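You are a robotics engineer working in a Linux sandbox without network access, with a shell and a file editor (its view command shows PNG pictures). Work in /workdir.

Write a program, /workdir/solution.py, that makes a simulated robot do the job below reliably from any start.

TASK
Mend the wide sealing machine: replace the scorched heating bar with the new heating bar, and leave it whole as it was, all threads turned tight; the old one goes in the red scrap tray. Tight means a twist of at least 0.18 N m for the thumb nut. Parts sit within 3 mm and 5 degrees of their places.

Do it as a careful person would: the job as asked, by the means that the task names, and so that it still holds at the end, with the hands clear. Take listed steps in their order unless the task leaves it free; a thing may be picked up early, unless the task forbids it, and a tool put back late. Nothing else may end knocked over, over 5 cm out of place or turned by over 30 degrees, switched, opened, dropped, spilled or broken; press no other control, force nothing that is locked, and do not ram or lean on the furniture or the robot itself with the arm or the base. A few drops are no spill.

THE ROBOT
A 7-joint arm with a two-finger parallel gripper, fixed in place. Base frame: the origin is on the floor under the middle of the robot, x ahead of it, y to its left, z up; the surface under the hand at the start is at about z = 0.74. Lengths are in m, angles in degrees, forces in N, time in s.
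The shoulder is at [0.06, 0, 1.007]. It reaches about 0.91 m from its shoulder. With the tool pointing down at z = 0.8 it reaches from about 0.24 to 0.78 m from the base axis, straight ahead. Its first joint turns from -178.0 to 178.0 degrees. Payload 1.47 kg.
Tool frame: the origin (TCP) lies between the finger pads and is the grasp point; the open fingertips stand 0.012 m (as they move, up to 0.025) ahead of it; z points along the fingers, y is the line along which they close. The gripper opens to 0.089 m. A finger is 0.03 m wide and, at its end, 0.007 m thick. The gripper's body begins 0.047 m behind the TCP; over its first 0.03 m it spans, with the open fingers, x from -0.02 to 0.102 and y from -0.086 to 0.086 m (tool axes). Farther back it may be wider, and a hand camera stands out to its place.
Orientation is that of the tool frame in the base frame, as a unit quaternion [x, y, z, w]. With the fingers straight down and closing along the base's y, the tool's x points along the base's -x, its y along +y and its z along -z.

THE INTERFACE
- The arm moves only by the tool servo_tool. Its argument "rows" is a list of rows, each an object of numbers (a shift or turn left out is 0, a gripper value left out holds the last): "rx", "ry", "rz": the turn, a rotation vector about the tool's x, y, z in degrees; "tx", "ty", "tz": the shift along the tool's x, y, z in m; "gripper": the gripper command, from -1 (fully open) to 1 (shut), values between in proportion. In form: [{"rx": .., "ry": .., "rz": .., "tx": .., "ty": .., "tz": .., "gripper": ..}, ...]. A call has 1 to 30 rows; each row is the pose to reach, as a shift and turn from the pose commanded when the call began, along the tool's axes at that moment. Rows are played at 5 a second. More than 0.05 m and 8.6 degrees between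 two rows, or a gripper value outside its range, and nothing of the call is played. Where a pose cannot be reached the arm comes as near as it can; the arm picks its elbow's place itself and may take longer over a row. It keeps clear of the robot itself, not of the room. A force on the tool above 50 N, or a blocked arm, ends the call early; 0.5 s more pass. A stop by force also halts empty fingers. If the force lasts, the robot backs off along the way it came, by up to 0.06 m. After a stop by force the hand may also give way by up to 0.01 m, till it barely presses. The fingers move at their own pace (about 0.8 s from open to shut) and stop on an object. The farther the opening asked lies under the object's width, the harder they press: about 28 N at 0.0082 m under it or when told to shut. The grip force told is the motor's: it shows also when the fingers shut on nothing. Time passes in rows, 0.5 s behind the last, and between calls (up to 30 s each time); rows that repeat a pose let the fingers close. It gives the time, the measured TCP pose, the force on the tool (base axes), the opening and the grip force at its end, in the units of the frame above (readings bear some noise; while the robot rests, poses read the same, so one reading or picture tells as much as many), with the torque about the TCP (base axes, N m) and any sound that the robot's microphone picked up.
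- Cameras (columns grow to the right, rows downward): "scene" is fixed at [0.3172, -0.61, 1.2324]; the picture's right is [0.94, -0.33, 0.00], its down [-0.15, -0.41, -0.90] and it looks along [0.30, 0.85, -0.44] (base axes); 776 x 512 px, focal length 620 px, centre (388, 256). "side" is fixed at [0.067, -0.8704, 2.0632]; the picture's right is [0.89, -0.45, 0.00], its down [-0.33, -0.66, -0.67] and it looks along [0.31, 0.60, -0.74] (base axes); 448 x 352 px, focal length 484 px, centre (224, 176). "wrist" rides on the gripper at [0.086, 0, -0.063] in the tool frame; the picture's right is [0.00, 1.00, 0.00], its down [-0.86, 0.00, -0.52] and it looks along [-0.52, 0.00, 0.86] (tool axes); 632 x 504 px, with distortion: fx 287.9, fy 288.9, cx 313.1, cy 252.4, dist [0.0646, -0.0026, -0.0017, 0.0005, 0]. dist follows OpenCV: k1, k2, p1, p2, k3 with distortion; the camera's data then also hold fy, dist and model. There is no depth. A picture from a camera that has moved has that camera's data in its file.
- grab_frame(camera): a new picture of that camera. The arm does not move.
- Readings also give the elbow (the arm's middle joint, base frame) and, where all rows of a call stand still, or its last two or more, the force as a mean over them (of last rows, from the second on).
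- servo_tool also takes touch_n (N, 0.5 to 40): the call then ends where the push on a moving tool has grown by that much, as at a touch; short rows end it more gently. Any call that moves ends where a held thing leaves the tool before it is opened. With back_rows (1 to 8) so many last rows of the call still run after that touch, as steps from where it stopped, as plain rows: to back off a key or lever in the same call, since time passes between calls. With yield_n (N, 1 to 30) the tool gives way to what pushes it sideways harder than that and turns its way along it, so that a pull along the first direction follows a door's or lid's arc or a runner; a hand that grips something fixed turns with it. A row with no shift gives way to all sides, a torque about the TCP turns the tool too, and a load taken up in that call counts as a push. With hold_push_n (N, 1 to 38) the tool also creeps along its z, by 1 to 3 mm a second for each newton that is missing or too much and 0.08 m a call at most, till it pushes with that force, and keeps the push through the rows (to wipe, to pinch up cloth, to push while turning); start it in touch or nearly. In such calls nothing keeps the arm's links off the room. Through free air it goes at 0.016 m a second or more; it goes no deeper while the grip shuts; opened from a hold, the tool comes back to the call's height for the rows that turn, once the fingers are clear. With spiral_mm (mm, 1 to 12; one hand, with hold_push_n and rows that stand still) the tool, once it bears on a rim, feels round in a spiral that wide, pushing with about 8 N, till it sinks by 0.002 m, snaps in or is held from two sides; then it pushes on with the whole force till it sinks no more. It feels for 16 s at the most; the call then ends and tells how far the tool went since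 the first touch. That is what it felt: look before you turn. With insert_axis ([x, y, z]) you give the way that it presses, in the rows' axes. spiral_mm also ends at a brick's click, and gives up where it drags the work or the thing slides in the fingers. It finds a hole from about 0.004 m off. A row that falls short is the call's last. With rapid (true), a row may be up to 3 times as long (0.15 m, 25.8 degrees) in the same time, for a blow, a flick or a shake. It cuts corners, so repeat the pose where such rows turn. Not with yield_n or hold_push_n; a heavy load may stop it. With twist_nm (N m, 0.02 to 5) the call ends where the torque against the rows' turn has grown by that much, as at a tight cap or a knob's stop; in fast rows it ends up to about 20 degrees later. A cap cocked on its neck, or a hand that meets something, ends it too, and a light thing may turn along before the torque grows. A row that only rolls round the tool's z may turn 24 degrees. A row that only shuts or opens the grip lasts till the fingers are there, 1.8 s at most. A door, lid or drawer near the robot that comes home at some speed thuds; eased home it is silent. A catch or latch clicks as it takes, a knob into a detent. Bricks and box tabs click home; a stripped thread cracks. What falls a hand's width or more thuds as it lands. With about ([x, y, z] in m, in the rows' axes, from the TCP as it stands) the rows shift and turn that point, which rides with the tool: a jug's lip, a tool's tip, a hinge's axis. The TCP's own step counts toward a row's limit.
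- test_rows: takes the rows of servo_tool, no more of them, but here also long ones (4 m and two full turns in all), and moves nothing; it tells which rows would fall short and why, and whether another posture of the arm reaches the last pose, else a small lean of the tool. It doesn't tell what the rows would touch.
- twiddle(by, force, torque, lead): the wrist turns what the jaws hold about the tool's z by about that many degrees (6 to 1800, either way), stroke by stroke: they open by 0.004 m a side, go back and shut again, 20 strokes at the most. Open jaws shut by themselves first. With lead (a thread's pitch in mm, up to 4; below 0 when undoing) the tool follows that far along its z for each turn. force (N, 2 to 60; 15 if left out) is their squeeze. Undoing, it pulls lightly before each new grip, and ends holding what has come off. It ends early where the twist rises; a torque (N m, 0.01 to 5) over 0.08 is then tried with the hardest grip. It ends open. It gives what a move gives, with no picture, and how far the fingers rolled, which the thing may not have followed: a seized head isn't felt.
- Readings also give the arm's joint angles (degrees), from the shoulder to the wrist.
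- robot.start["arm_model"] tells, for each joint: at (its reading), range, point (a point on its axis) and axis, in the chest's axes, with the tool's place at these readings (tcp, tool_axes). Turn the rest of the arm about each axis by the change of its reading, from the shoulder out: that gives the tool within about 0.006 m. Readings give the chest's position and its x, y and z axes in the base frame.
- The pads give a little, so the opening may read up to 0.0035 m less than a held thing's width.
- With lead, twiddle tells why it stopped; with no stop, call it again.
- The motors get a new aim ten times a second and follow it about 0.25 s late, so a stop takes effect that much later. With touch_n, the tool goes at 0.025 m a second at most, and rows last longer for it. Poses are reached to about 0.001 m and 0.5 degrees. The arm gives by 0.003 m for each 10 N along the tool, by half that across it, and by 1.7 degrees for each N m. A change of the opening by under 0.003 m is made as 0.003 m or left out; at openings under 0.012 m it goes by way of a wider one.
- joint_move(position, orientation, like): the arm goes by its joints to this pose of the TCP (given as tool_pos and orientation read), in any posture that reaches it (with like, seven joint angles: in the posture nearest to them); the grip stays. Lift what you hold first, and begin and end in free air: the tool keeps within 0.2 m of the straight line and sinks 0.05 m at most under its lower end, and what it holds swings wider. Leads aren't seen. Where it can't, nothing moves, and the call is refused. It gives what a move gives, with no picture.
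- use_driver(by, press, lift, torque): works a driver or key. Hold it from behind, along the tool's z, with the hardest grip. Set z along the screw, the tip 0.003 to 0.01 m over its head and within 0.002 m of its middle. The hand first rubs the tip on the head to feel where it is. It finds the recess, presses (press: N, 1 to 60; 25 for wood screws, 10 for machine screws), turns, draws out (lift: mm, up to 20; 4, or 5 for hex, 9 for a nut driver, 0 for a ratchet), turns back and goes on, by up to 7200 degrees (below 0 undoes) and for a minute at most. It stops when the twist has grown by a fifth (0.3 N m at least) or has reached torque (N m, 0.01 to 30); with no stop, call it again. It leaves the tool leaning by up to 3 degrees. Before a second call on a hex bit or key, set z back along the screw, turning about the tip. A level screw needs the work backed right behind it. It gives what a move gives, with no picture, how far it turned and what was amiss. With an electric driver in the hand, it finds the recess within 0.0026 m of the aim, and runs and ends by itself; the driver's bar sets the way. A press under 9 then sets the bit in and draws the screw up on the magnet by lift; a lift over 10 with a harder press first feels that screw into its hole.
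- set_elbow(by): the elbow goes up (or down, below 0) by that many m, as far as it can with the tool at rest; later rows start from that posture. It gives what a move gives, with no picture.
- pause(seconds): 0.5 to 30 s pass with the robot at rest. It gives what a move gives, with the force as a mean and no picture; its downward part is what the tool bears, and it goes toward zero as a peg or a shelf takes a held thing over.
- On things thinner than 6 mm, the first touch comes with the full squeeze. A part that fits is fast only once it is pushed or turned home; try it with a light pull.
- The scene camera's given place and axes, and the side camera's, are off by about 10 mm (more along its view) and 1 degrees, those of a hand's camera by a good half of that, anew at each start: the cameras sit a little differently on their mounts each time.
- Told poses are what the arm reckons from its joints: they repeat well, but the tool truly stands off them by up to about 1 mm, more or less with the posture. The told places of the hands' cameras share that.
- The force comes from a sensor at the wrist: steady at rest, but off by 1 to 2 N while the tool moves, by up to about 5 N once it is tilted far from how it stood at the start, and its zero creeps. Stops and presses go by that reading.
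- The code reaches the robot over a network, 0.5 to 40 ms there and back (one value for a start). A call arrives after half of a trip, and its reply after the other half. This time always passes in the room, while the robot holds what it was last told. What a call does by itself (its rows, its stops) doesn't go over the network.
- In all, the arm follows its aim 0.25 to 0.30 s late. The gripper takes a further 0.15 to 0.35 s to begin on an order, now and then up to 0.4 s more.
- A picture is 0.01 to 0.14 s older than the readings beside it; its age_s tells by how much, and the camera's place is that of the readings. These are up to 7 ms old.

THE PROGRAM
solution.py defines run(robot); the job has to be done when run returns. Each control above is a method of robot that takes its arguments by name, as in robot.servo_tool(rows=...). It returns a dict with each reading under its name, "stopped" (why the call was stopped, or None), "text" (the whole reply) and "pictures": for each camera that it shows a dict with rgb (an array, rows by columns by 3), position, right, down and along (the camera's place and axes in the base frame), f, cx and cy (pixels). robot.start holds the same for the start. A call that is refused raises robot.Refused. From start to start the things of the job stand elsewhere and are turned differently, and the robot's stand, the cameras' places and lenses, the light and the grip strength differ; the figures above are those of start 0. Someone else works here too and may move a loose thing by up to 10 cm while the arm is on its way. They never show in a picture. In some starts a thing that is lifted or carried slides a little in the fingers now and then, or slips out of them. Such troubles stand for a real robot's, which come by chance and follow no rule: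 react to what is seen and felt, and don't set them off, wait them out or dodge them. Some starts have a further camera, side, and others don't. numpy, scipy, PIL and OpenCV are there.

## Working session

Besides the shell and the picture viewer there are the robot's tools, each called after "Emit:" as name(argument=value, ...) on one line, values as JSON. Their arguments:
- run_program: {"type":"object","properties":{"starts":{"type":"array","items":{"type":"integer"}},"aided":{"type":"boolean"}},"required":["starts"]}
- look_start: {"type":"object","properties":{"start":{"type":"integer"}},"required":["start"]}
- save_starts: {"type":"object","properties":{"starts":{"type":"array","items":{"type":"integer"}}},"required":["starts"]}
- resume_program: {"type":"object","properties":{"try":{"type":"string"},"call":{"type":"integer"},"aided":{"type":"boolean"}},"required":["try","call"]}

Start 0 reads:
time_s: 0.0
tool_pos: [0.457, 0.2004, 1.0632]
orientation: [-0.001, 1.0, 0.0, 0.001]
ft_force: [0.0, 0.0, 0.0]
ft_torque: [0.0, 0.0, 0.0]
grip_width: 0.0887
finger_force: 0.1
joint angles: [35.1, -6.9, -7.8, 108.7, -1.0, 78.1, -152.5]
elbow: [0.0779, 0.004, 1.3039]
chest position: [0.0001, 0.0, 1.0069]
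chest axes: [[1.0, 0.0004, 0.0], [-0.0004, 1.0, 0.0], [0.0, 0.0, 1.0]]
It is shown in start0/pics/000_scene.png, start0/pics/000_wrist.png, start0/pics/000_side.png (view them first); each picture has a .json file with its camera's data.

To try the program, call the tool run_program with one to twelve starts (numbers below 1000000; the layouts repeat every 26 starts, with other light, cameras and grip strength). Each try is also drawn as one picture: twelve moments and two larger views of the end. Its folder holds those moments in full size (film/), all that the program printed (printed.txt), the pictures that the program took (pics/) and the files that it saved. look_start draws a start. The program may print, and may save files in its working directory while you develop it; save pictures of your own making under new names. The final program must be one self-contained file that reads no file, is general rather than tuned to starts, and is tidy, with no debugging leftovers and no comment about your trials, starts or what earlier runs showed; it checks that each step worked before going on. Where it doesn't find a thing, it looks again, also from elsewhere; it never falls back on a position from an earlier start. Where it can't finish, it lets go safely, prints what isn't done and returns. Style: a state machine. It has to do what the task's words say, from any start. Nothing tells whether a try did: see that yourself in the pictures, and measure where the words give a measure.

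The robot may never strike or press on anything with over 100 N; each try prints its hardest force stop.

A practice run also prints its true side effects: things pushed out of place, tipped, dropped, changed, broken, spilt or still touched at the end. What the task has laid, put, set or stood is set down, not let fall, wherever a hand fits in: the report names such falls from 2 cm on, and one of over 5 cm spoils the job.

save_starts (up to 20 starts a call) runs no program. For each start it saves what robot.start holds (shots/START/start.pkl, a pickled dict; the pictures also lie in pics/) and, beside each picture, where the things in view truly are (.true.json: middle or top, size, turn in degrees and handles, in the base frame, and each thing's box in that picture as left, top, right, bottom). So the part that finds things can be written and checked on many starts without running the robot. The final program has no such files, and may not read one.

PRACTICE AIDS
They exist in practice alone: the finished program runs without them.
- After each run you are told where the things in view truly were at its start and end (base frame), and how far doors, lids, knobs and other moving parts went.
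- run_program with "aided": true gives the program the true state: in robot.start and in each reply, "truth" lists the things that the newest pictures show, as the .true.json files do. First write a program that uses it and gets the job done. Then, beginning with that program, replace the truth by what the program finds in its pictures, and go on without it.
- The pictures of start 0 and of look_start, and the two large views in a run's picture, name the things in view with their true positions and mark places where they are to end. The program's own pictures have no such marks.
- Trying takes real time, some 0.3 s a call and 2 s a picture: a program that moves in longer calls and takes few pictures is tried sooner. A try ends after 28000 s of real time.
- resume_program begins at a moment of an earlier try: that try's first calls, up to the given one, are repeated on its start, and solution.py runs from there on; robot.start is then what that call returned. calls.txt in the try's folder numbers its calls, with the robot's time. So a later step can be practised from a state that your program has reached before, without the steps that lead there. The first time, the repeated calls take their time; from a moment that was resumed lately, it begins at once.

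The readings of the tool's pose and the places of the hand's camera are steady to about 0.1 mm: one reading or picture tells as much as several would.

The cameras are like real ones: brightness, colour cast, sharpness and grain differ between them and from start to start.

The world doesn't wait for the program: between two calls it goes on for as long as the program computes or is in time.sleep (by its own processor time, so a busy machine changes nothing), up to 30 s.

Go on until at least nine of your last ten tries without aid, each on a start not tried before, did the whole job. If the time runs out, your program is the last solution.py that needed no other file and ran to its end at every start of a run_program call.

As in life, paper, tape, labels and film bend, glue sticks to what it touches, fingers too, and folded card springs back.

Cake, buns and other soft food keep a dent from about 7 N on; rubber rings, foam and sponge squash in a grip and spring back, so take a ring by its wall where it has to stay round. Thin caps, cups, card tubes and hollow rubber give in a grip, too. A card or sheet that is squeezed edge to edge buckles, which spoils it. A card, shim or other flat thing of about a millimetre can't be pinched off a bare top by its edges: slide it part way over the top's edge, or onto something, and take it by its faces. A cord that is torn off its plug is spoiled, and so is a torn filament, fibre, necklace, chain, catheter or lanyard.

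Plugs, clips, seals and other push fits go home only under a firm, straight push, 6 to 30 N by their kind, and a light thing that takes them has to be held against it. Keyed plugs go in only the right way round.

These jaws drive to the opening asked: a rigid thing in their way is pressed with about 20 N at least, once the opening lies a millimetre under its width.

```bash
cd /workdir; ls -laR . | head -50; cat start0/pics/*.json; nproc; free -g; python3 -c "import numpy, scipy, cv2; print(numpy.__version__, scipy.__version__, cv2.__version__)"
```

```text
.:
total 16
drwxr-xr-x  4 agent agent 4096 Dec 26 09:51 .
drwxr-xr-x 22 root  root  4096 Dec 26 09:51 ..
drwxr-xr-x  2 agent agent 4096 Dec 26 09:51 pics
drwxr-xr-x  3 agent agent 4096 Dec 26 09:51 start0

./pics:
total 8
drwxr-xr-x 2 agent agent 4096 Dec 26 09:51 .
drwxr-xr-x 4 agent agent 4096 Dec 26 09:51 ..

./start0:
total 12
drwxr-xr-x 3 agent agent 4096 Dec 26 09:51 .
drwxr-xr-x 4 agent agent 4096 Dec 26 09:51 ..
drwxr-xr-x 2 agent agent 4096 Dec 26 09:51 pics

./start0/pics:
total 1172
drwxr-xr-x 2 agent agent   4096 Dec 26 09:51 .
drwxr-xr-x 3 agent agent   4096 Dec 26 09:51 ..
-rw-r--r-- 1 agent agent    196 Jan  1  1970 000_scene.json
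-rw-r--r-- 1 agent agent 491256 Jan  1  1970 000_scene.png
-rw-r--r-- 1 agent agent    198 Jan  1  1970 000_side.json
-rw-r--r-- 1 agent agent 248718 Jan  1  1970 000_side.png
-rw-r--r-- 1 agent agent    273 Jan  1  1970 000_wrist.json
-rw-r--r-- 1 agent agent 435321 Jan  1  1970 000_wrist.png
{"position": [0.3172, -0.61, 1.2324], "right": [0.9433, -0.3319, 0.0], "down": [-0.146, -0.4149, -0.8981], "along": [0.2981, 0.8472, -0.4398], "f": 620.2, "cx": 388.0, "cy": 256.0, "age_s": 0.101}{"position": [0.067, -0.8704, 2.0632], "right": [0.8917, -0.4526, 0.0], "down": [-0.3341, -0.6582, -0.6747], "along": [0.3054, 0.6016, -0.7381], "f": 483.6, "cx": 224.0, "cy": 176.0, "age_s": 0.071}{"position": [0.3705, 0.2009, 1.1259], "right": [-0.0013, 1.0, 0.001], "down": [0.8551, 0.0007, 0.5185], "along": [0.5185, 0.0016, -0.8551], "f": 287.9, "cx": 313.1, "cy": 252.4, "fy": 288.9, "dist": [0.0646, -0.0026, -0.0017, 0.0005, 0], "model": "radial", "age_s": 0.042}2
               total        used        free      shared  buff/cache   available
Mem:               3           0           3           0           0           3
Swap:              0           0           0
2.3.5 1.16.1 4.12.0
```

View /workdir/start0/pics/000_scene.png

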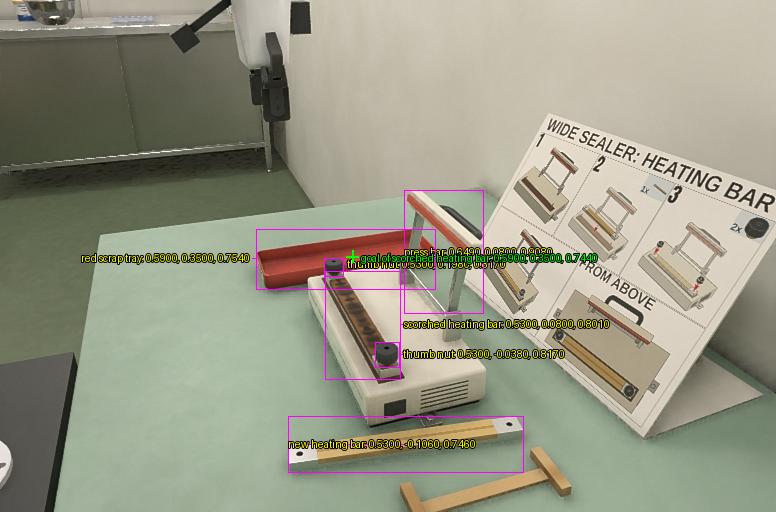

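View /workdir/start0/pics/000_wrist.png

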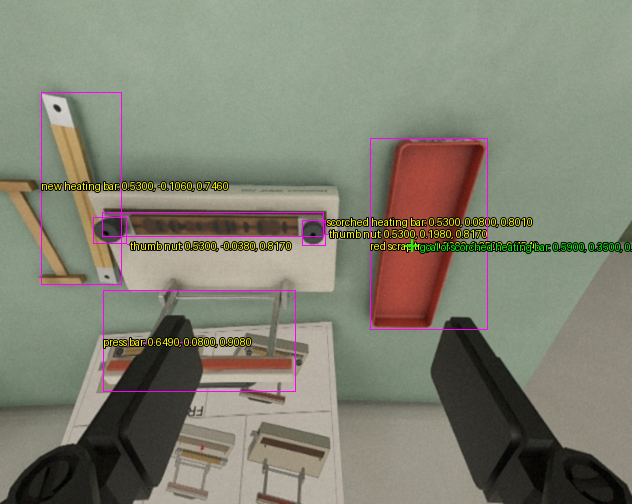

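View /workdir/start0/pics/000_side.png

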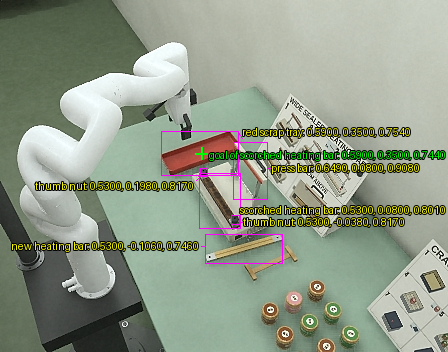

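Emit:
save_starts(starts=[0,1,2,3,4,5,6,7,8,9,10,11,12,13,14,15,16,17,18,19])

```text
shots/0: start.pkl, pics/000_scene.true.json, pics/000_wrist.true.json, pics/000_side.true.json
shots/1: start.pkl, pics/000_scene.true.json, pics/000_wrist.true.json, pics/000_side.true.json
shots/2: start.pkl, pics/000_scene.true.json, pics/000_wrist.true.json, pics/000_side.true.json
shots/3: start.pkl, pics/000_scene.true.json, pics/000_wrist.true.json, pics/000_side.true.json
shots/4: start.pkl, pics/000_scene.true.json, pics/000_wrist.true.json, pics/000_side.true.json
shots/5: start.pkl, pics/000_scene.true.json, pics/000_wrist.true.json, pics/000_side.true.json
shots/6: start.pkl, pics/000_scene.true.json, pics/000_wrist.true.json, pics/000_side.true.json
shots/7: start.pkl, pics/000_scene.true.json, pics/000_wrist.true.json, pics/000_side.true.json
shots/8: start.pkl, pics/000_scene.true.json, pics/000_wrist.true.json, pics/000_side.true.json
shots/9: start.pkl, pics/000_scene.true.json, pics/000_wrist.true.json, pics/000_side.true.json
shots/10: start.pkl, pics/000_scene.true.json, pics/000_wrist.true.json, pics/000_side.true.json
shots/11: start.pkl, pics/000_scene.true.json, pics/000_wrist.true.json, pics/000_side.true.json
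shots/12: start.pkl, pics/000_scene.true.json, pics/000_wrist.true.json, pics/000_side.true.json
shots/13: start.pkl, pics/000_scene.true.json, pics/000_wrist.true.json, pics/000_side.true.json
shots/14: start.pkl, pics/000_scene.true.json, pics/000_wrist.true.json, pics/000_side.true.json
shots/15: start.pkl, pics/000_scene.true.json, pics/000_wrist.true.json, pics/000_side.true.json
shots/16: start.pkl, pics/000_scene.true.json, pics/000_wrist.true.json, pics/000_side.true.json
shots/17: start.pkl, pics/000_scene.true.json, pics/000_wrist.true.json, pics/000_side.true.json
shots/18: start.pkl, pics/000_scene.true.json, pics/000_wrist.true.json, pics/000_side.true.json
shots/19: start.pkl, pics/000_scene.true.json, pics/000_wrist.true.json, pics/000_side.true.json
```

Emit:
save_starts(starts=[20,21,22,23,24,25,26,27,28,29,30,31,32,33,34,35,36,37,38,39])

```text
shots/20: start.pkl, pics/000_scene.true.json, pics/000_wrist.true.json, pics/000_side.true.json
shots/21: start.pkl, pics/000_scene.true.json, pics/000_wrist.true.json, pics/000_side.true.json
shots/22: start.pkl, pics/000_scene.true.json, pics/000_wrist.true.json, pics/000_side.true.json
shots/23: start.pkl, pics/000_scene.true.json, pics/000_wrist.true.json, pics/000_side.true.json
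shots/24: start.pkl, pics/000_scene.true.json, pics/000_wrist.true.json, pics/000_side.true.json
shots/25: start.pkl, pics/000_scene.true.json, pics/000_wrist.true.json, pics/000_side.true.json
shots/26: start.pkl, pics/000_scene.true.json, pics/000_wrist.true.json, pics/000_side.true.json
shots/27: start.pkl, pics/000_scene.true.json, pics/000_wrist.true.json, pics/000_side.true.json
shots/28: start.pkl, pics/000_scene.true.json, pics/000_wrist.true.json, pics/000_side.true.json
shots/29: start.pkl, pics/000_scene.true.json, pics/000_wrist.true.json, pics/000_side.true.json
shots/30: start.pkl, pics/000_scene.true.json, pics/000_wrist.true.json, pics/000_side.true.json
shots/31: start.pkl, pics/000_scene.true.json, pics/000_wrist.true.json, pics/000_side.true.json
shots/32: start.pkl, pics/000_scene.true.json, pics/000_wrist.true.json, pics/000_side.true.json
shots/33: start.pkl, pics/000_scene.true.json, pics/000_wrist.true.json, pics/000_side.true.json
shots/34: start.pkl, pics/000_scene.true.json, pics/000_wrist.true.json, pics/000_side.true.json
shots/35: start.pkl, pics/000_scene.true.json, pics/000_wrist.true.json, pics/000_side.true.json
shots/36: start.pkl, pics/000_scene.true.json, pics/000_wrist.true.json, pics/000_side.true.json
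shots/37: start.pkl, pics/000_scene.true.json, pics/000_wrist.true.json, pics/000_side.true.json
shots/38: start.pkl, pics/000_scene.true.json, pics/000_wrist.true.json, pics/000_side.true.json
shots/39: start.pkl, pics/000_scene.true.json, pics/000_wrist.true.json, pics/000_side.true.json
```

```bash
cd /workdir; ls -R shots/0; cat shots/0/pics/000_scene.true.json; echo; cat shots/0/pics/000_wrist.true.json; python3 -c "
import pickle
d=pickle.load(open('shots/0/start.pkl','rb'))
for k,v in d.items():
    if k=='pictures':
        for c,p in v.items(): print(c,{a:(b if a!='rgb' else b.shape) for a,b in p.items()})
    else: print(k,v)
"
```

```text
shots/0:
pics
start.pkl

shots/0/pics:
000_scene.json
000_scene.png
000_scene.true.json
000_side.json
000_side.png
000_side.true.json
000_wrist.json
000_wrist.png
000_wrist.true.json
{"time_s": 0.0, "things": [{"name": "new heating bar", "centre": [0.53, -0.106, 0.746], "size": [0.26, 0.024, 0.012], "yaw": -8.0, "tilt": 0, "foot_top_z": [0.74, 0.752], "box": [288, 416, 523, 472]}, {"name": "thumb nut", "centre": [0.53, 0.198, 0.817], "size": [0.027, 0.027, 0.02], "yaw": -90.0, "tilt": 0, "foot_top_z": [0.807, 0.827], "box": [324, 258, 343, 276]}, {"name": "thumb nut", "centre": [0.53, -0.038, 0.817], "size": [0.027, 0.027, 0.02], "yaw": -90.0, "tilt": 0, "foot_top_z": [0.807, 0.827], "box": [375, 342, 399, 367]}, {"name": "scorched heating bar", "centre": [0.53, 0.08, 0.801], "size": [0.26, 0.024, 0.012], "yaw": -90.0, "tilt": 0, "foot_top_z": [0.795, 0.807], "box": [325, 271, 400, 379]}, {"name": "scrap tray", "top": [0.59, 0.35, 0.744], "size": [0.094, 0.294], "yaw": -90.0}, {"name": "press bar", "centre": [0.649, 0.08, 0.908], "handles": [[0.679, 0.08, 0.913]], "moves": "turns", "axis": [0.0, 1.0, 0.0], "pivot": [0.63, 0.08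, 0.82], "now": 100.0, "shut_open": [0.0, 100.0], "box": [404, 190, 483, 313]}, {"name": "red scrap tray", "centre": [0.59, 0.35, 0.754], "size": [0.1, 0.3, 0.028], "yaw": -90.0, "tilt": 0, "foot_top_z": [0.74, 0.768], "box": [256, 229, 435, 289]}]}
{"time_s": 0.0, "things": [{"name": "new heating bar", "centre": [0.53, -0.106, 0.746], "size": [0.26, 0.024, 0.012], "yaw": -8.0, "tilt": 0, "foot_top_z": [0.74, 0.752], "box": [41, 92, 121, 284]}, {"name": "thumb nut", "centre": [0.53, 0.198, 0.817], "size": [0.027, 0.027, 0.02], "yaw": -90.0, "tilt": 0, "foot_top_z": [0.807, 0.827], "box": [302, 220, 325, 245]}, {"name": "thumb nut", "centre": [0.53, -0.038, 0.817], "size": [0.027, 0.027, 0.02], "yaw": -90.0, "tilt": 0, "foot_top_z": [0.807, 0.827], "box": [93, 217, 126, 243]}, {"name": "scorched heating bar", "centre": [0.53, 0.08, 0.801], "size": [0.26, 0.024, 0.012], "yaw": -90.0, "tilt": 0, "foot_top_z": [0.795, 0.807], "box": [102, 212, 323, 236]}, {"name": "scrap tray", "top": [0.59, 0.35, 0.744], "size": [0.094, 0.294], "yaw": -90.0}, {"name": "press bar", "centre": [0.649, 0.08, 0.908], "handles": [[0.679, 0.08, 0.913]], "moves": "turns", "axis": [0.0, 1.0, 0.0], "pivot": [0.63, 0.08, 0.82], "now": 100.0, "shut_open": [0.0, 100.0], "box": [103, 290, 295, 391]}, {"name": "red scrap tray", "centre": [0.59, 0.35, 0.754], "size": [0.1, 0.3, 0.028], "yaw": -90.0, "tilt": 0, "foot_top_z": [0.74, 0.768], "box": [370, 138, 487, 329]}]}stopped None
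text time_s: 0.0
tool_pos: [0.457, 0.2004, 1.0632]
orientation: [-0.001, 1.0, 0.0, 0.001]
ft_force: [0.0, 0.0, 0.0]
ft_torque: [0.0, 0.0, 0.0]
grip_width: 0.0887
finger_force: 0.1
joint angles: [35.1, -6.9, -7.8, 108.7, -1.0, 78.1, -152.5]
elbow: [0.0779, 0.004, 1.3039]
chest position: [0.0001, 0.0, 1.0069]
chest axes: [[1.0, 0.0004, 0.0], [-0.0004, 1.0, 0.0], [0.0, 0.0, 1.0]]
time_s 0.0
tool_pos [0.457, 0.2004, 1.0632]
orientation [-0.001, 1.0, 0.0, 0.001]
ft_force [0.0, 0.0, 0.0]
ft_torque [0.0, 0.0, 0.0]
grip_width 0.0887
finger_force 0.1
joint angles [35.1, -6.9, -7.8, 108.7, -1.0, 78.1, -152.5]
elbow [0.0779, 0.004, 1.3039]
chest position [0.0001, 0.0, 1.0069]
chest axes [[1.0, 0.0004, 0.0], [-0.0004, 1.0, 0.0], [0.0, 0.0, 1.0]]
scene {'position': array([ 0.3172, -0.61  ,  1.2324]), 'right': array([ 0.9433, -0.3319,  0.    ]), 'down': array([-0.146 , -0.4149, -0.8981]), 'along': array([ 0.2981,  0.8472, -0.4398]), 'f': 620.2, 'cx': 388.0, 'cy': 256.0, 'age_s': 0.101, 'rgb': (512, 776, 3)}
wrist {'position': array([0.3705, 0.2009, 1.1259]), 'right': array([-0.0013,  1.    ,  0.001 ]), 'down': array([8.551e-01, 7.000e-04, 5.185e-01]), 'along': array([ 0.5185,  0.0016, -0.8551]), 'f': 287.9, 'cx': 313.1, 'cy': 252.4, 'fy': 288.9, 'dist': array([ 0.0646, -0.0026, -0.0017,  0.0005,  0.    ]), 'model': 'radial', 'age_s': 0.042, 'rgb': (504, 632, 3)}
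side {'position': array([ 0.067 , -0.8704,  2.0632]), 'right': array([ 0.8917, -0.4526,  0.    ]), 'down': array([-0.3341, -0.6582, -0.6747]), 'along': array([ 0.3054,  0.6016, -0.7381]), 'f': 483.6, 'cx': 224.0, 'cy': 176.0, 'age_s': 0.071, 'rgb': (352, 448, 3)}
arm_model {'at': [35.13, -6.9, -7.83, 108.67, -1.0, 78.1, -152.48], 'range': [[-175.0, 175.0], [-116.0, 118.0], [-175.0, 175.0], [-3.0, 181.0], [-175.0, 175.0], [-95.0, 178.0], [-175.0, 175.0]], 'point': [[0.06, 0.0, 0.0], [0.06, 0.0, 0.0], [0.0312, -0.0202, 0.2909], [0.0776, 0.0036, 0.2971], [0.3894, 0.1649, 0.3027], [0.3894, 0.1649, 0.3027], [0.4569, 0.2001, 0.2058]], 'axis': [[0.0, 0.0, 1.0], [-0.5755, 0.8178, 0.0], [-0.0982, -0.0691, 0.9928], [-0.4596, 0.888, 0.0163], [0.8677, 0.4528, -0.2051], [-0.4628, 0.8865, -0.0007], [0.0013, -0.0001, -1.0]], 'slides': [False, False, False, False, False, False, False], 'tcp': [0.4571, 0.2001, 0.056], 'tool_axes': [[-1.0, -0.0009, -0.0013], [-0.0009, 1.0, -0.0001], [0.0013, -0.0001, -1.0]]}
```

```bash
cd /workdir; cat > dump.py <<'E'
import pickle,json,numpy as np
for s in range(40):
    d=pickle.load(open(f'shots/{s}/start.pkl','rb'))
    th={}
    for c in d['pictures']:
        for t in json.load(open(f'shots/{s}/pics/000_{c}.true.json'))['things']:
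            th[(t['name'],tuple(t.get('centre',t.get('top'))))]=t
    print(s,d['tool_pos'],d['orientation'],list(d['pictures']), d['chest position'])
    for (n,c),t in sorted(th.items()):
        if n=='scrap tray': continue
        print('    ',n,c,t.get('size'),t.get('yaw'),t.get('now',''))
E
python3 dump.py
```

```text
0 [0.457, 0.2004, 1.0632] [-0.001, 1.0, 0.0, 0.001] ['scene', 'wrist', 'side'] [0.0001, 0.0, 1.0069]
     new heating bar (0.53, -0.106, 0.746) [0.26, 0.024, 0.012] -8.0 
     press bar (0.649, 0.08, 0.908) None None 100.0
     red scrap tray (0.59, 0.35, 0.754) [0.1, 0.3, 0.028] -90.0 
     scorched heating bar (0.53, 0.08, 0.801) [0.26, 0.024, 0.012] -90.0 
     thumb nut (0.53, -0.038, 0.817) [0.027, 0.027, 0.02] -90.0 
     thumb nut (0.53, 0.198, 0.817) [0.027, 0.027, 0.02] -90.0 
1 [0.3955, -0.2405, 1.056] [0.0, 1.0, 0.0, 0.0] ['scene', 'wrist', 'side'] [0.0001, 0.0001, 1.007]
     bar rest (0.58, -0.195, 0.746) [0.162, 0.06, 0.012] 0.0 
     new heating bar (0.598, -0.202, 0.758) [0.26, 0.024, 0.012] -29.0 
     press bar (0.649, 0.08, 0.908) None None 100.0
     scorched heating bar (0.53, 0.08, 0.801) [0.26, 0.024, 0.012] -90.0 
     seaweed cracker pack (0.479, -0.515, 0.767) [0.049, 0.049, 0.054] -90.0 
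     seaweed cracker pack (0.56, -0.434, 0.767) [0.049, 0.049, 0.054] 58.0 
     seaweed cracker pack (0.641, -0.434, 0.767) [0.049, 0.049, 0.054] 169.0 
     shrimp cracker pack (0.56, -0.353, 0.767) [0.049, 0.049, 0.054] 95.0 
     soy cracker pack (0.479, -0.434, 0.767) [0.049, 0.049, 0.054] -53.0 
     soy cracker pack (0.479, -0.353, 0.767) [0.049, 0.049, 0.054] -16.0 
     soy cracker pack (0.56, -0.515, 0.767) [0.049, 0.049, 0.054] 21.0 
     soy cracker pack (0.641, -0.353, 0.767) [0.049, 0.049, 0.054] -154.0 
     thumb nut (0.53, -0.038, 0.817) [0.027, 0.027, 0.02] -90.0 
     thumb nut (0.53, 0.198, 0.817) [0.027, 0.027, 0.02] -90.0 
2 [0.4248, 0.2542, 1.0336] [0.0, 1.0, 0.0, -0.001] ['scene', 'wrist', 'side'] [0.0001, 0.0001, 1.0071]
     new heating bar (0.553, -0.216, 0.755) [0.26, 0.024, 0.012] -148.0 
     press bar (0.649, 0.03, 0.908) None None 100.0
     red scrap tray (0.59, 0.3, 0.754) [0.1, 0.3, 0.028] -90.0 
     scorched heating bar (0.53, 0.03, 0.801) [0.26, 0.024, 0.012] -90.0 
     thumb nut (0.53, -0.088, 0.817) [0.027, 0.027, 0.02] -90.0 
     thumb nut (0.53, 0.148, 0.817) [0.027, 0.027, 0.02] -90.0 
3 [0.3382, -0.2607, 1.118] [-0.001, 1.0, 0.001, 0.0] ['scene', 'wrist', 'side'] [0.0001, -0.0001, 1.0069]
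     bar rest (0.58, -0.242, 0.746) [0.162, 0.06, 0.012] 0.0 
     new heating bar (0.496, -0.249, 0.758) [0.26, 0.024, 0.012] 160.0 
     scorched heating bar (0.53, 0.03, 0.801) [0.26, 0.024, 0.012] -90.0 
     shrimp cracker pack (0.56, -0.403, 0.767) [0.049, 0.049, 0.054] 95.0 
     soy cracker pack (0.479, -0.484, 0.767) [0.049, 0.049, 0.054] -53.0 
     soy cracker pack (0.479, -0.403, 0.767) [0.049, 0.049, 0.054] -16.0 
     thumb nut (0.53, -0.088, 0.817) [0.027, 0.027, 0.02] -90.0 
     thumb nut (0.53, 0.148, 0.817) [0.027, 0.027, 0.02] -90.0 
4 [0.4191, -0.3108, 1.0251] [-0.001, 1.0, 0.0, 0.0] ['scene', 'wrist', 'side'] [0.0, 0.0001, 1.007]
     bar rest (0.68, -0.295, 0.746) [0.162, 0.06, 0.012] 0.0 
     new heating bar (0.675, -0.254, 0.753) [0.26, 0.024, 0.012] -21.0 
     scorched heating bar (0.63, -0.02, 0.801) [0.26, 0.024, 0.012] -90.0 
     seaweed cracker pack (0.579, -0.615, 0.767) [0.049, 0.049, 0.054] -90.0 
     seaweed cracker pack (0.66, -0.534, 0.767) [0.049, 0.049, 0.054] 58.0 
     shrimp cracker pack (0.66, -0.453, 0.767) [0.049, 0.049, 0.054] 95.0 
     soy cracker pack (0.579, -0.534, 0.767) [0.049, 0.049, 0.054] -53.0 
     soy cracker pack (0.579, -0.453, 0.767) [0.049, 0.049, 0.054] -16.0 
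     soy cracker pack (0.741, -0.453, 0.767) [0.049, 0.049, 0.054] -154.0 
     thumb nut (0.63, -0.138, 0.817) [0.027, 0.027, 0.02] -90.0 
     thumb nut (0.63, 0.098, 0.817) [0.027, 0.027, 0.02] -90.0 
5 [0.3785, 0.3764, 1.0978] [0.0, 1.0, 0.0, 0.0] ['scene', 'wrist', 'side'] [0.0001, 0.0, 1.0073]
     new heating bar (0.671, -0.014, 0.746) [0.26, 0.024, 0.012] -6.0 
     scorched heating bar (0.63, 0.18, 0.801) [0.26, 0.024, 0.012] -90.0 
     thumb nut (0.63, 0.062, 0.817) [0.027, 0.027, 0.02] -90.0 
     thumb nut (0.63, 0.298, 0.817) [0.027, 0.027, 0.02] -90.0 
6 [0.4133, -0.0462, 1.0739] [-0.001, 1.0, 0.0, 0.0] ['scene', 'wrist', 'side'] [-0.0, 0.0, 1.0069]
     bar rest (0.579, -0.194, 0.746) [0.162, 0.06, 0.012] 0.0 
     new heating bar (0.61, -0.149, 0.75) [0.26, 0.024, 0.012] -133.0 
     press bar (0.649, 0.08, 0.908) None None 100.0
     scorched heating bar (0.53, 0.08, 0.801) [0.26, 0.024, 0.012] -90.0 
     soy cracker pack (0.479, -0.353, 0.767) [0.049, 0.049, 0.054] -16.0 
     thumb nut (0.53, -0.038, 0.817) [0.027, 0.027, 0.02] -90.0 
     thumb nut (0.53, 0.198, 0.817) [0.027, 0.027, 0.02] -90.0 
7 [0.2535, 0.4288, 1.0774] [0.0, 1.0, 0.001, 0.0] ['scene', 'wrist', 'side'] [0.0001, -0.0, 1.007]
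     new heating bar (0.722, -0.069, 0.756) [0.26, 0.024, 0.012] 166.0 
     scorched heating bar (0.63, 0.18, 0.801) [0.26, 0.024, 0.012] -90.0 
     thumb nut (0.63, 0.062, 0.817) [0.027, 0.027, 0.02] -90.0 
     thumb nut (0.63, 0.298, 0.817) [0.027, 0.027, 0.02] -90.0 
8 [0.1963, 0.354, 1.0807] [-0.001, 1.0, 0.0, 0.0] ['scene', 'wrist', 'side'] [0.0002, -0.0001, 1.0069]
     new heating bar (0.677, -0.077, 0.758) [0.26, 0.024, 0.012] 7.0 
     scorched heating bar (0.63, 0.18, 0.801) [0.26, 0.024, 0.012] -90.0 
     thumb nut (0.63, 0.062, 0.817) [0.027, 0.027, 0.02] -90.0 
     thumb nut (0.63, 0.298, 0.817) [0.027, 0.027, 0.02] -90.0 
9 [0.3101, 0.325, 1.0548] [0.0, 1.0, 0.0, 0.0] ['scene', 'wrist', 'side'] [-0.0001, -0.0, 1.007]
     new heating bar (0.651, -0.202, 0.751) [0.26, 0.024, 0.012] -41.0 
     scorched heating bar (0.58, 0.08, 0.801) [0.26, 0.024, 0.012] -90.0 
     thumb nut (0.58, -0.038, 0.817) [0.027, 0.027, 0.02] -90.0 
     thumb nut (0.58, 0.198, 0.817) [0.027, 0.027, 0.02] -90.0 
10 [0.452, -0.0988, 1.0522] [-0.001, 1.0, 0.0, 0.0] ['scene', 'wrist', 'side'] [-0.0001, 0.0, 1.0071]
     bar rest (0.58, -0.245, 0.746) [0.162, 0.06, 0.012] 0.0 
     leaflet (0.805, 0.004, 0.873) [0.42, 0.193, 0.265] -88.0 
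     new heating bar (0.628, -0.299, 0.746) [0.26, 0.024, 0.012] -180.0 
     press bar (0.649, 0.03, 0.908) None None 100.0
     scorched heating bar (0.53, 0.03, 0.801) [0.26, 0.024, 0.012] -90.0 
     shrimp cracker pack (0.56, -0.403, 0.767) [0.049, 0.049, 0.054] 95.0 
     soy cracker pack (0.479, -0.403, 0.767) [0.049, 0.049, 0.054] -16.0 
     thumb nut (0.53, -0.088, 0.817) [0.027, 0.027, 0.02] -90.0 
     thumb nut (0.53, 0.148, 0.817) [0.027, 0.027, 0.02] -90.0 
11 [0.4258, 0.2455, 1.0566] [-0.001, 1.0, 0.0, 0.0] ['scene', 'wrist', 'side'] [0.0001, 0.0001, 1.0068]
     new heating bar (0.594, -0.279, 0.755) [0.26, 0.024, 0.012] -162.0 
     press bar (0.699, -0.02, 0.908) None None 100.0
     red scrap tray (0.64, 0.25, 0.754) [0.1, 0.3, 0.028] -90.0 
     scorched heating bar (0.58, -0.02, 0.801) [0.26, 0.024, 0.012] -90.0 
     thumb nut (0.58, -0.138, 0.817) [0.027, 0.027, 0.02] -90.0 
     thumb nut (0.58, 0.098, 0.817) [0.027, 0.027, 0.02] -90.0 
12 [0.3916, -0.2221, 1.0641] [-0.001, 1.0, 0.0, 0.0] ['scene', 'wrist', 'side'] [0.0001, 0.0, 1.007]
     bar rest (0.58, -0.245, 0.746) [0.162, 0.06, 0.012] 0.0 
     new heating bar (0.586, -0.18, 0.753) [0.26, 0.024, 0.012] -143.0 
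     press bar (0.649, 0.03, 0.908) None None 100.0
     scorched heating bar (0.53, 0.03, 0.801) [0.26, 0.024, 0.012] -90.0 
     seaweed cracker pack (0.56, -0.484, 0.767) [0.049, 0.049, 0.054] 58.0 
     shrimp cracker pack (0.56, -0.403, 0.767) [0.049, 0.049, 0.054] 95.0 
     soy cracker pack (0.479, -0.484, 0.767) [0.049, 0.049, 0.054] -53.0 
     soy cracker pack (0.479, -0.403, 0.767) [0.049, 0.049, 0.054] -16.0 
     soy cracker pack (0.641, -0.403, 0.767) [0.049, 0.049, 0.054] -154.0 
     thumb nut (0.53, -0.088, 0.817) [0.027, 0.027, 0.02] -90.0 
     thumb nut (0.53, 0.148, 0.817) [0.027, 0.027, 0.02] -90.0 
13 [0.4333, -0.1623, 1.1073] [0.0, 1.0, -0.001, 0.001] ['scene', 'wrist', 'side'] [-0.0001, -0.0001, 1.0071]
     bar rest (0.63, -0.145, 0.746) [0.162, 0.06, 0.012] 0.0 
     new heating bar (0.553, -0.064, 0.746) [0.26, 0.024, 0.012] -169.0 
     press bar (0.699, 0.13, 0.908) None None 100.0
     scorched heating bar (0.58, 0.13, 0.801) [0.26, 0.024, 0.012] -90.0 
     seaweed cracker pack (0.61, -0.384, 0.767) [0.049, 0.049, 0.054] 58.0 
     shrimp cracker pack (0.61, -0.303, 0.767) [0.049, 0.049, 0.054] 95.0 
     soy cracker pack (0.529, -0.384, 0.767) [0.049, 0.049, 0.054] -53.0 
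     soy cracker pack (0.529, -0.303, 0.767) [0.049, 0.049, 0.054] -16.0 
     soy cracker pack (0.691, -0.303, 0.767) [0.049, 0.049, 0.054] -154.0 
     thumb nut (0.58, 0.012, 0.817) [0.027, 0.027, 0.02] -90.0 
     thumb nut (0.58, 0.248, 0.817) [0.027, 0.027, 0.02] -90.0 
14 [0.4263, 0.2448, 1.0967] [0.0, 1.0, 0.0, 0.0] ['scene', 'wrist', 'side'] [0.0001, -0.0, 1.007]
     new heating bar (0.548, -0.251, 0.758) [0.26, 0.024, 0.012] -15.0 
     press bar (0.649, 0.03, 0.908) None None 100.0
     red scrap tray (0.59, 0.3, 0.754) [0.1, 0.3, 0.028] -90.0 
     scorched heating bar (0.53, 0.03, 0.801) [0.26, 0.024, 0.012] -90.0 
     thumb nut (0.53, -0.088, 0.817) [0.027, 0.027, 0.02] -90.0 
     thumb nut (0.53, 0.148, 0.817) [0.027, 0.027, 0.02] -90.0 
15 [0.4439, -0.0711, 1.1206] [0.0, 1.0, 0.0, 0.0] ['scene', 'wrist', 'side'] [-0.0001, 0.0001, 1.0069]
     bar rest (0.58, -0.145, 0.746) [0.162, 0.06, 0.012] 0.0 
     new heating bar (0.437, -0.082, 0.746) [0.26, 0.024, 0.012] -1.0 
     press bar (0.649, 0.13, 0.908) None None 100.0
     scorched heating bar (0.53, 0.13, 0.801) [0.26, 0.024, 0.012] -90.0 
     shrimp cracker pack (0.56, -0.303, 0.767) [0.049, 0.049, 0.054] 95.0 
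     soy cracker pack (0.479, -0.303, 0.767) [0.049, 0.049, 0.054] -16.0 
     thumb nut (0.53, 0.012, 0.817) [0.027, 0.027, 0.02] -90.0 
     thumb nut (0.53, 0.248, 0.817) [0.027, 0.027, 0.02] -90.0 
16 [0.2981, 0.3166, 1.0238] [0.0, 1.0, 0.001, 0.0] ['scene', 'wrist', 'side'] [-0.0001, -0.0002, 1.007]
     new heating bar (0.538, -0.283, 0.746) [0.26, 0.024, 0.012] -176.0 
     press bar (0.649, 0.08, 0.908) None None 100.0
     red scrap tray (0.59, 0.35, 0.754) [0.1, 0.3, 0.028] -90.0 
     scorched heating bar (0.53, 0.08, 0.801) [0.26, 0.024, 0.012] -90.0 
     thumb nut (0.53, -0.038, 0.817) [0.027, 0.027, 0.02] -90.0 
     thumb nut (0.53, 0.198, 0.817) [0.027, 0.027, 0.02] -90.0 
17 [0.3913, -0.0234, 1.1222] [0.0, 1.0, 0.0, 0.0] ['scene', 'wrist', 'side'] [0.0, -0.0001, 1.0066]
     new heating bar (0.63, -0.112, 0.752) [0.26, 0.024, 0.012] -134.0 
     press bar (0.649, 0.13, 0.908) None None 100.0
     scorched heating bar (0.53, 0.13, 0.801) [0.26, 0.024, 0.012] -90.0 
     thumb nut (0.53, 0.012, 0.817) [0.027, 0.027, 0.02] -90.0 
     thumb nut (0.53, 0.248, 0.817) [0.027, 0.027, 0.02] -90.0 
18 [0.4381, 0.0535, 1.1051] [0.0, 1.0, 0.001, 0.0] ['scene', 'wrist', 'side'] [-0.0, 0.0002, 1.0069]
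     leaflet (0.785, -0.003, 0.873) [0.42, 0.193, 0.265] -91.0 
     new heating bar (0.649, -0.332, 0.746) [0.26, 0.024, 0.012] -176.0 
     press bar (0.649, 0.03, 0.908) None None 100.0
     scorched heating bar (0.53, 0.03, 0.801) [0.26, 0.024, 0.012] -90.0 
     thumb nut (0.53, -0.088, 0.817) [0.027, 0.027, 0.02] -90.0 
     thumb nut (0.53, 0.148, 0.817) [0.027, 0.027, 0.02] -90.0 
19 [0.431, 0.2708, 1.0345] [0.0, 1.0, 0.0, 0.0] ['scene', 'wrist', 'side'] [0.0002, -0.0, 1.0071]
     new heating bar (0.605, -0.067, 0.746) [0.26, 0.024, 0.012] 6.0 
     press bar (0.649, 0.13, 0.908) None None 100.0
     red scrap tray (0.59, 0.4, 0.754) [0.1, 0.3, 0.028] -90.0 
     scorched heating bar (0.53, 0.13, 0.801) [0.26, 0.024, 0.012] -90.0 
     thumb nut (0.53, 0.012, 0.817) [0.027, 0.027, 0.02] -90.0 
     thumb nut (0.53, 0.248, 0.817) [0.027, 0.027, 0.02] -90.0 
20 [0.4787, 0.2246, 1.0505] [0.0, 1.0, 0.0, 0.001] ['scene', 'wrist', 'side'] [-0.0, -0.0, 1.007]
     new heating bar (0.694, -0.28, 0.746) [0.26, 0.024, 0.012] -177.0 
     press bar (0.749, 0.08, 0.908) None None 100.0
     red scrap tray (0.69, 0.35, 0.754) [0.1, 0.3, 0.028] -90.0 
     scorched heating bar (0.63, 0.08, 0.801) [0.26, 0.024, 0.012] -90.0 
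     thumb nut (0.63, -0.038, 0.817) [0.027, 0.027, 0.02] -90.0 
     thumb nut (0.63, 0.198, 0.817) [0.027, 0.027, 0.02] -90.0 
21 [0.3952, 0.1286, 1.0801] [0.0, 1.0, 0.001, 0.0] ['scene', 'wrist', 'side'] [-0.0, -0.0001, 1.0072]
     new heating bar (0.473, -0.244, 0.758) [0.26, 0.024, 0.012] 151.0 
     press bar (0.649, -0.02, 0.908) None None 100.0
     red scrap tray (0.59, 0.25, 0.754) [0.1, 0.3, 0.028] -90.0 
     scorched heating bar (0.53, -0.02, 0.801) [0.26, 0.024, 0.012] -90.0 
     thumb nut (0.53, -0.138, 0.817) [0.027, 0.027, 0.02] -90.0 
     thumb nut (0.53, 0.098, 0.817) [0.027, 0.027, 0.02] -90.0 
22 [0.4165, 0.2019, 1.0622] [-0.001, 1.0, 0.001, 0.0] ['scene', 'wrist', 'side'] [0.0001, -0.0, 1.007]
     new heating bar (0.383, -0.174, 0.746) [0.26, 0.024, 0.012] 118.0 
     press bar (0.649, 0.03, 0.908) None None 100.0
     red scrap tray (0.59, 0.3, 0.754) [0.1, 0.3, 0.028] -90.0 
     scorched heating bar (0.53, 0.03, 0.801) [0.26, 0.024, 0.012] -90.0 
     thumb nut (0.53, -0.088, 0.817) [0.027, 0.027, 0.02] -90.0 
     thumb nut (0.53, 0.148, 0.817) [0.027, 0.027, 0.02] -90.0 
23 [0.486, -0.1151, 1.0217] [0.0, 1.0, 0.0, 0.0] ['scene', 'wrist', 'side'] [-0.0001, 0.0, 1.0069]
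     bar rest (0.621, -0.143, 0.746) [0.162, 0.06, 0.012] -18.0 
     new heating bar (0.544, -0.14, 0.758) [0.26, 0.024, 0.012] 6.0 
     press bar (0.749, 0.18, 0.908) None None 100.0
     scorched heating bar (0.63, 0.18, 0.801) [0.26, 0.024, 0.012] -90.0 
     seaweed cracker pack (0.579, -0.415, 0.767) [0.049, 0.049, 0.054] -90.0 
     seaweed cracker pack (0.66, -0.334, 0.767) [0.049, 0.049, 0.054] 58.0 
     seaweed cracker pack (0.741, -0.334, 0.767) [0.049, 0.049, 0.054] 169.0 
     shrimp cracker pack (0.66, -0.253, 0.767) [0.049, 0.049, 0.054] 95.0 
     soy cracker pack (0.579, -0.334, 0.767) [0.049, 0.049, 0.054] -53.0 
     soy cracker pack (0.579, -0.253, 0.767) [0.049, 0.049, 0.054] -16.0 
     soy cracker pack (0.66, -0.415, 0.767) [0.049, 0.049, 0.054] 21.0 
     soy cracker pack (0.741, -0.253, 0.767) [0.049, 0.049, 0.054] -154.0 
     thumb nut (0.63, 0.062, 0.817) [0.027, 0.027, 0.02] -90.0 
     thumb nut (0.63, 0.298, 0.817) [0.027, 0.027, 0.02] -90.0 
24 [0.4563, -0.0782, 1.0345] [-0.001, 1.0, 0.0, 0.0] ['scene', 'wrist', 'side'] [0.0001, 0.0002, 1.0069]
     bar rest (0.68, -0.295, 0.746) [0.162, 0.06, 0.012] 0.0 
     new heating bar (0.666, -0.226, 0.746) [0.26, 0.024, 0.012] 2.0 
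     press bar (0.749, -0.02, 0.908) None None 100.0
     scorched heating bar (0.63, -0.02, 0.801) [0.26, 0.024, 0.012] -90.0 
     thumb nut (0.63, -0.138, 0.817) [0.027, 0.027, 0.02] -90.0 
     thumb nut (0.63, 0.098, 0.817) [0.027, 0.027, 0.02] -90.0 
25 [0.3747, 0.1482, 1.0297] [-0.002, 1.0, -0.003, 0.0] ['scene', 'wrist', 'side'] [-0.0, 0.0001, 1.0071]
     new heating bar (0.602, -0.171, 0.758) [0.26, 0.024, 0.012] -166.0 
     press bar (0.749, 0.08, 0.908) None None 100.0
     scorched heating bar (0.63, 0.08, 0.801) [0.26, 0.024, 0.012] -90.0 
     thumb nut (0.63, -0.038, 0.817) [0.027, 0.027, 0.02] -90.0 
     thumb nut (0.63, 0.198, 0.817) [0.027, 0.027, 0.02] -90.0 
26 [0.3843, 0.1081, 1.0428] [0.0, 1.0, 0.0, 0.0] ['scene', 'wrist', 'side'] [-0.0001, 0.0, 1.007]
     new heating bar (0.53, -0.106, 0.746) [0.26, 0.024, 0.012] -8.0 
     press bar (0.649, 0.08, 0.908) None None 100.0
     red scrap tray (0.59, 0.35, 0.754) [0.1, 0.3, 0.028] -90.0 
     scorched heating bar (0.53, 0.08, 0.801) [0.26, 0.024, 0.012] -90.0 
     thumb nut (0.53, -0.038, 0.817) [0.027, 0.027, 0.02] -90.0 
     thumb nut (0.53, 0.198, 0.817) [0.027, 0.027, 0.02] -90.0 
27 [0.4513, -0.1015, 1.0388] [0.0, 1.0, 0.0, 0.001] ['scene', 'wrist', 'side'] [0.0002, 0.0001, 1.0071]
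     bar rest (0.58, -0.195, 0.746) [0.162, 0.06, 0.012] 0.0 
     new heating bar (0.598, -0.202, 0.758) [0.26, 0.024, 0.012] -29.0 
     press bar (0.649, 0.08, 0.908) None None 100.0
     scorched heating bar (0.53, 0.08, 0.801) [0.26, 0.024, 0.012] -90.0 
     seaweed cracker pack (0.56, -0.434, 0.767) [0.049, 0.049, 0.054] 58.0 
     shrimp cracker pack (0.56, -0.353, 0.767) [0.049, 0.049, 0.054] 95.0 
     soy cracker pack (0.479, -0.434, 0.767) [0.049, 0.049, 0.054] -53.0 
     soy cracker pack (0.479, -0.353, 0.767) [0.049, 0.049, 0.054] -16.0 
     soy cracker pack (0.641, -0.353, 0.767) [0.049, 0.049, 0.054] -154.0 
     thumb nut (0.53, -0.038, 0.817) [0.027, 0.027, 0.02] -90.0 
     thumb nut (0.53, 0.198, 0.817) [0.027, 0.027, 0.02] -90.0 
28 [0.4207, 0.2274, 1.0192] [0.0, 1.0, 0.0, 0.0] ['scene', 'wrist', 'side'] [0.0, -0.0, 1.0068]
     new heating bar (0.553, -0.216, 0.755) [0.26, 0.024, 0.012] -148.0 
     press bar (0.649, 0.03, 0.908) None None 100.0
     red scrap tray (0.59, 0.3, 0.754) [0.1, 0.3, 0.028] -90.0 
     scorched heating bar (0.53, 0.03, 0.801) [0.26, 0.024, 0.012] -90.0 
     thumb nut (0.53, -0.088, 0.817) [0.027, 0.027, 0.02] -90.0 
     thumb nut (0.53, 0.148, 0.817) [0.027, 0.027, 0.02] -90.0 
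29 [0.4154, 0.2586, 1.0703] [-0.001, 1.0, 0.0, -0.001] ['scene', 'wrist', 'side'] [0.0, -0.0, 1.007]
     new heating bar (0.496, -0.249, 0.757) [0.26, 0.024, 0.012] 160.0 
     press bar (0.649, 0.03, 0.908) None None 100.0
     red scrap tray (0.59, 0.3, 0.754) [0.1, 0.3, 0.028] -90.0 
     scorched heating bar (0.53, 0.03, 0.801) [0.26, 0.024, 0.012] -90.0 
     thumb nut (0.53, -0.088, 0.817) [0.027, 0.027, 0.02] -90.0 
     thumb nut (0.53, 0.148, 0.817) [0.027, 0.027, 0.02] -90.0 
30 [0.3929, 0.1465, 1.0654] [0.0, 1.0, 0.0, 0.0] ['scene', 'wrist', 'side'] [-0.0001, 0.0001, 1.007]
     new heating bar (0.675, -0.254, 0.753) [0.26, 0.024, 0.012] -21.0 
     press bar (0.749, -0.02, 0.908) None None 100.0
     red scrap tray (0.69, 0.25, 0.754) [0.1, 0.3, 0.028] -90.0 
     scorched heating bar (0.63, -0.02, 0.801) [0.26, 0.024, 0.012] -90.0 
     thumb nut (0.63, -0.138, 0.817) [0.027, 0.027, 0.02] -90.0 
     thumb nut (0.63, 0.098, 0.817) [0.027, 0.027, 0.02] -90.0 
31 [0.3909, 0.0223, 1.1184] [0.001, 1.0, 0.001, 0.0] ['scene', 'wrist', 'side'] [0.0, 0.0002, 1.007]
     new heating bar (0.671, -0.014, 0.746) [0.26, 0.024, 0.012] -6.0 
     press bar (0.749, 0.18, 0.908) None None 100.0
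     scorched heating bar (0.63, 0.18, 0.801) [0.26, 0.024, 0.012] -90.0 
     thumb nut (0.63, 0.062, 0.817) [0.027, 0.027, 0.02] -90.0 
     thumb nut (0.63, 0.298, 0.817) [0.027, 0.027, 0.02] -90.0 
32 [0.4453, -0.1255, 1.0531] [0.0, 1.0, 0.0, 0.0] ['scene', 'wrist', 'side'] [0.0001, -0.0002, 1.0071]
     bar rest (0.579, -0.194, 0.746) [0.162, 0.06, 0.012] 0.0 
     new heating bar (0.61, -0.149, 0.75) [0.26, 0.024, 0.012] -133.0 
     press bar (0.649, 0.08, 0.908) None None 100.0
     scorched heating bar (0.53, 0.08, 0.801) [0.26, 0.024, 0.012] -90.0 
     seaweed cracker pack (0.56, -0.434, 0.767) [0.049, 0.049, 0.054] 58.0 
     shrimp cracker pack (0.56, -0.353, 0.767) [0.049, 0.049, 0.054] 95.0 
     soy cracker pack (0.479, -0.434, 0.767) [0.049, 0.049, 0.054] -53.0 
     soy cracker pack (0.479, -0.353, 0.767) [0.049, 0.049, 0.054] -16.0 
     soy cracker pack (0.641, -0.353, 0.767) [0.049, 0.049, 0.054] -154.0 
     thumb nut (0.53, -0.038, 0.817) [0.027, 0.027, 0.02] -90.0 
     thumb nut (0.53, 0.198, 0.817) [0.027, 0.027, 0.02] -90.0 
33 [0.3713, 0.3834, 1.122] [0.001, 1.0, 0.0, 0.0] ['scene', 'wrist', 'side'] [-0.0, 0.0, 1.007]
     new heating bar (0.722, -0.069, 0.756) [0.26, 0.024, 0.012] 166.0 
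     scorched heating bar (0.63, 0.18, 0.801) [0.26, 0.024, 0.012] -90.0 
     thumb nut (0.63, 0.062, 0.817) [0.027, 0.027, 0.02] -90.0 
     thumb nut (0.63, 0.298, 0.817) [0.027, 0.027, 0.02] -90.0 
34 [0.3959, -0.0308, 1.0738] [0.0, 1.0, 0.002, -0.001] ['scene', 'wrist', 'side'] [-0.0001, 0.0001, 1.0071]
     bar rest (0.68, -0.095, 0.746) [0.162, 0.06, 0.012] 0.0 
     new heating bar (0.677, -0.077, 0.758) [0.26, 0.024, 0.012] 7.0 
     press bar (0.749, 0.18, 0.908) None None 100.0
     scorched heating bar (0.63, 0.18, 0.801) [0.26, 0.024, 0.012] -90.0 
     soy cracker pack (0.579, -0.253, 0.767) [0.049, 0.049, 0.054] -16.0 
     thumb nut (0.63, 0.062, 0.817) [0.027, 0.027, 0.02] -90.0 
     thumb nut (0.63, 0.298, 0.817) [0.027, 0.027, 0.02] -90.0 
35 [0.3914, -0.0195, 1.102] [0.0, 1.0, 0.001, 0.001] ['scene', 'wrist', 'side'] [-0.0, 0.0002, 1.0071]
     new heating bar (0.651, -0.202, 0.751) [0.26, 0.024, 0.012] -41.0 
     press bar (0.699, 0.08, 0.908) None None 100.0
     scorched heating bar (0.58, 0.08, 0.801) [0.26, 0.024, 0.012] -90.0 
     thumb nut (0.58, -0.038, 0.817) [0.027, 0.027, 0.02] -90.0 
     thumb nut (0.58, 0.198, 0.817) [0.027, 0.027, 0.02] -90.0 
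36 [0.3852, 0.3416, 1.1222] [-0.001, 1.0, 0.0, 0.0] ['scene', 'wrist', 'side'] [0.0002, -0.0, 1.007]
     new heating bar (0.628, -0.299, 0.746) [0.26, 0.024, 0.012] -180.0 
     red scrap tray (0.59, 0.3, 0.754) [0.1, 0.3, 0.028] -90.0 
     scorched heating bar (0.53, 0.03, 0.801) [0.26, 0.024, 0.012] -90.0 
     thumb nut (0.53, -0.088, 0.817) [0.027, 0.027, 0.02] -90.0 
     thumb nut (0.53, 0.148, 0.817) [0.027, 0.027, 0.02] -90.0 
37 [0.3743, -0.2722, 1.0673] [0.0, 1.0, 0.0, 0.0] ['scene', 'wrist', 'side'] [-0.0001, -0.0001, 1.0071]
     bar rest (0.63, -0.295, 0.746) [0.162, 0.06, 0.012] 0.0 
     new heating bar (0.594, -0.279, 0.755) [0.26, 0.024, 0.012] -162.0 
     press bar (0.699, -0.02, 0.908) None None 100.0
     scorched heating bar (0.58, -0.02, 0.801) [0.26, 0.024, 0.012] -90.0 
     shrimp cracker pack (0.61, -0.453, 0.767) [0.049, 0.049, 0.054] 95.0 
     soy cracker pack (0.529, -0.534, 0.767) [0.049, 0.049, 0.054] -53.0 
     soy cracker pack (0.529, -0.453, 0.767) [0.049, 0.049, 0.054] -16.0 
     thumb nut (0.58, -0.138, 0.817) [0.027, 0.027, 0.02] -90.0 
     thumb nut (0.58, 0.098, 0.817) [0.027, 0.027, 0.02] -90.0 
38 [0.367, -0.1556, 1.1074] [-0.001, 1.0, 0.0, -0.001] ['scene', 'wrist', 'side'] [-0.0, -0.0001, 1.0071]
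     bar rest (0.58, -0.245, 0.746) [0.162, 0.06, 0.012] 0.0 
     new heating bar (0.586, -0.179, 0.753) [0.26, 0.024, 0.012] -143.0 
     press bar (0.649, 0.03, 0.908) None None 100.0
     scorched heating bar (0.53, 0.03, 0.801) [0.26, 0.024, 0.012] -90.0 
     soy cracker pack (0.479, -0.403, 0.767) [0.049, 0.049, 0.054] -16.0 
     thumb nut (0.53, -0.088, 0.817) [0.027, 0.027, 0.02] -90.0 
     thumb nut (0.53, 0.148, 0.817) [0.027, 0.027, 0.02] -90.0 
39 [0.3911, 0.0214, 1.1178] [0.001, 1.0, 0.001, 0.0] ['scene', 'wrist', 'side'] [-0.0, -0.0001, 1.0069]
     new heating bar (0.553, -0.064, 0.746) [0.26, 0.024, 0.012] -169.0 
     press bar (0.699, 0.13, 0.908) None None 100.0
     scorched heating bar (0.58, 0.13, 0.801) [0.26, 0.024, 0.012] -90.0 
     thumb nut (0.58, 0.012, 0.817) [0.027, 0.027, 0.02] -90.0 
     thumb nut (0.58, 0.248, 0.817) [0.027, 0.027, 0.02] -90.0 
```

```bash
cd /workdir; mkdir -p v; python3 -c "
import cv2,numpy as np
for cam,w,h,n in (('scene',517,341,12),('wrist',474,378,12)):
  for k in range(3):
    ims=[]
    for s in range(k*n,k*n+n):
        im=cv2.resize(cv2.imread(f'shots/{s}/pics/000_{cam}.png'),(w,h),interpolation=cv2.INTER_AREA)
        cv2.putText(im,str(s),(5,25),0,0.8,(0,0,255),2); ims.append(im)
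    cv2.imwrite(f'v/{cam}{k}.png',np.vstack([np.hstack(ims[i:i+4]) for i in range(0,n,4)]))
im=cv2.imread('shots/0/pics/000_scene.png')
cv2.imwrite('v/card.png',cv2.resize(im[100:450,470:776],None,fx=4,fy=4,interpolation=cv2.INTER_CUBIC))
cv2.imwrite('v/mach.png',cv2.resize(im[180:512,240:590],None,fx=4,fy=4,interpolation=cv2.INTER_CUBIC))
"
```

```text
(no output)
```

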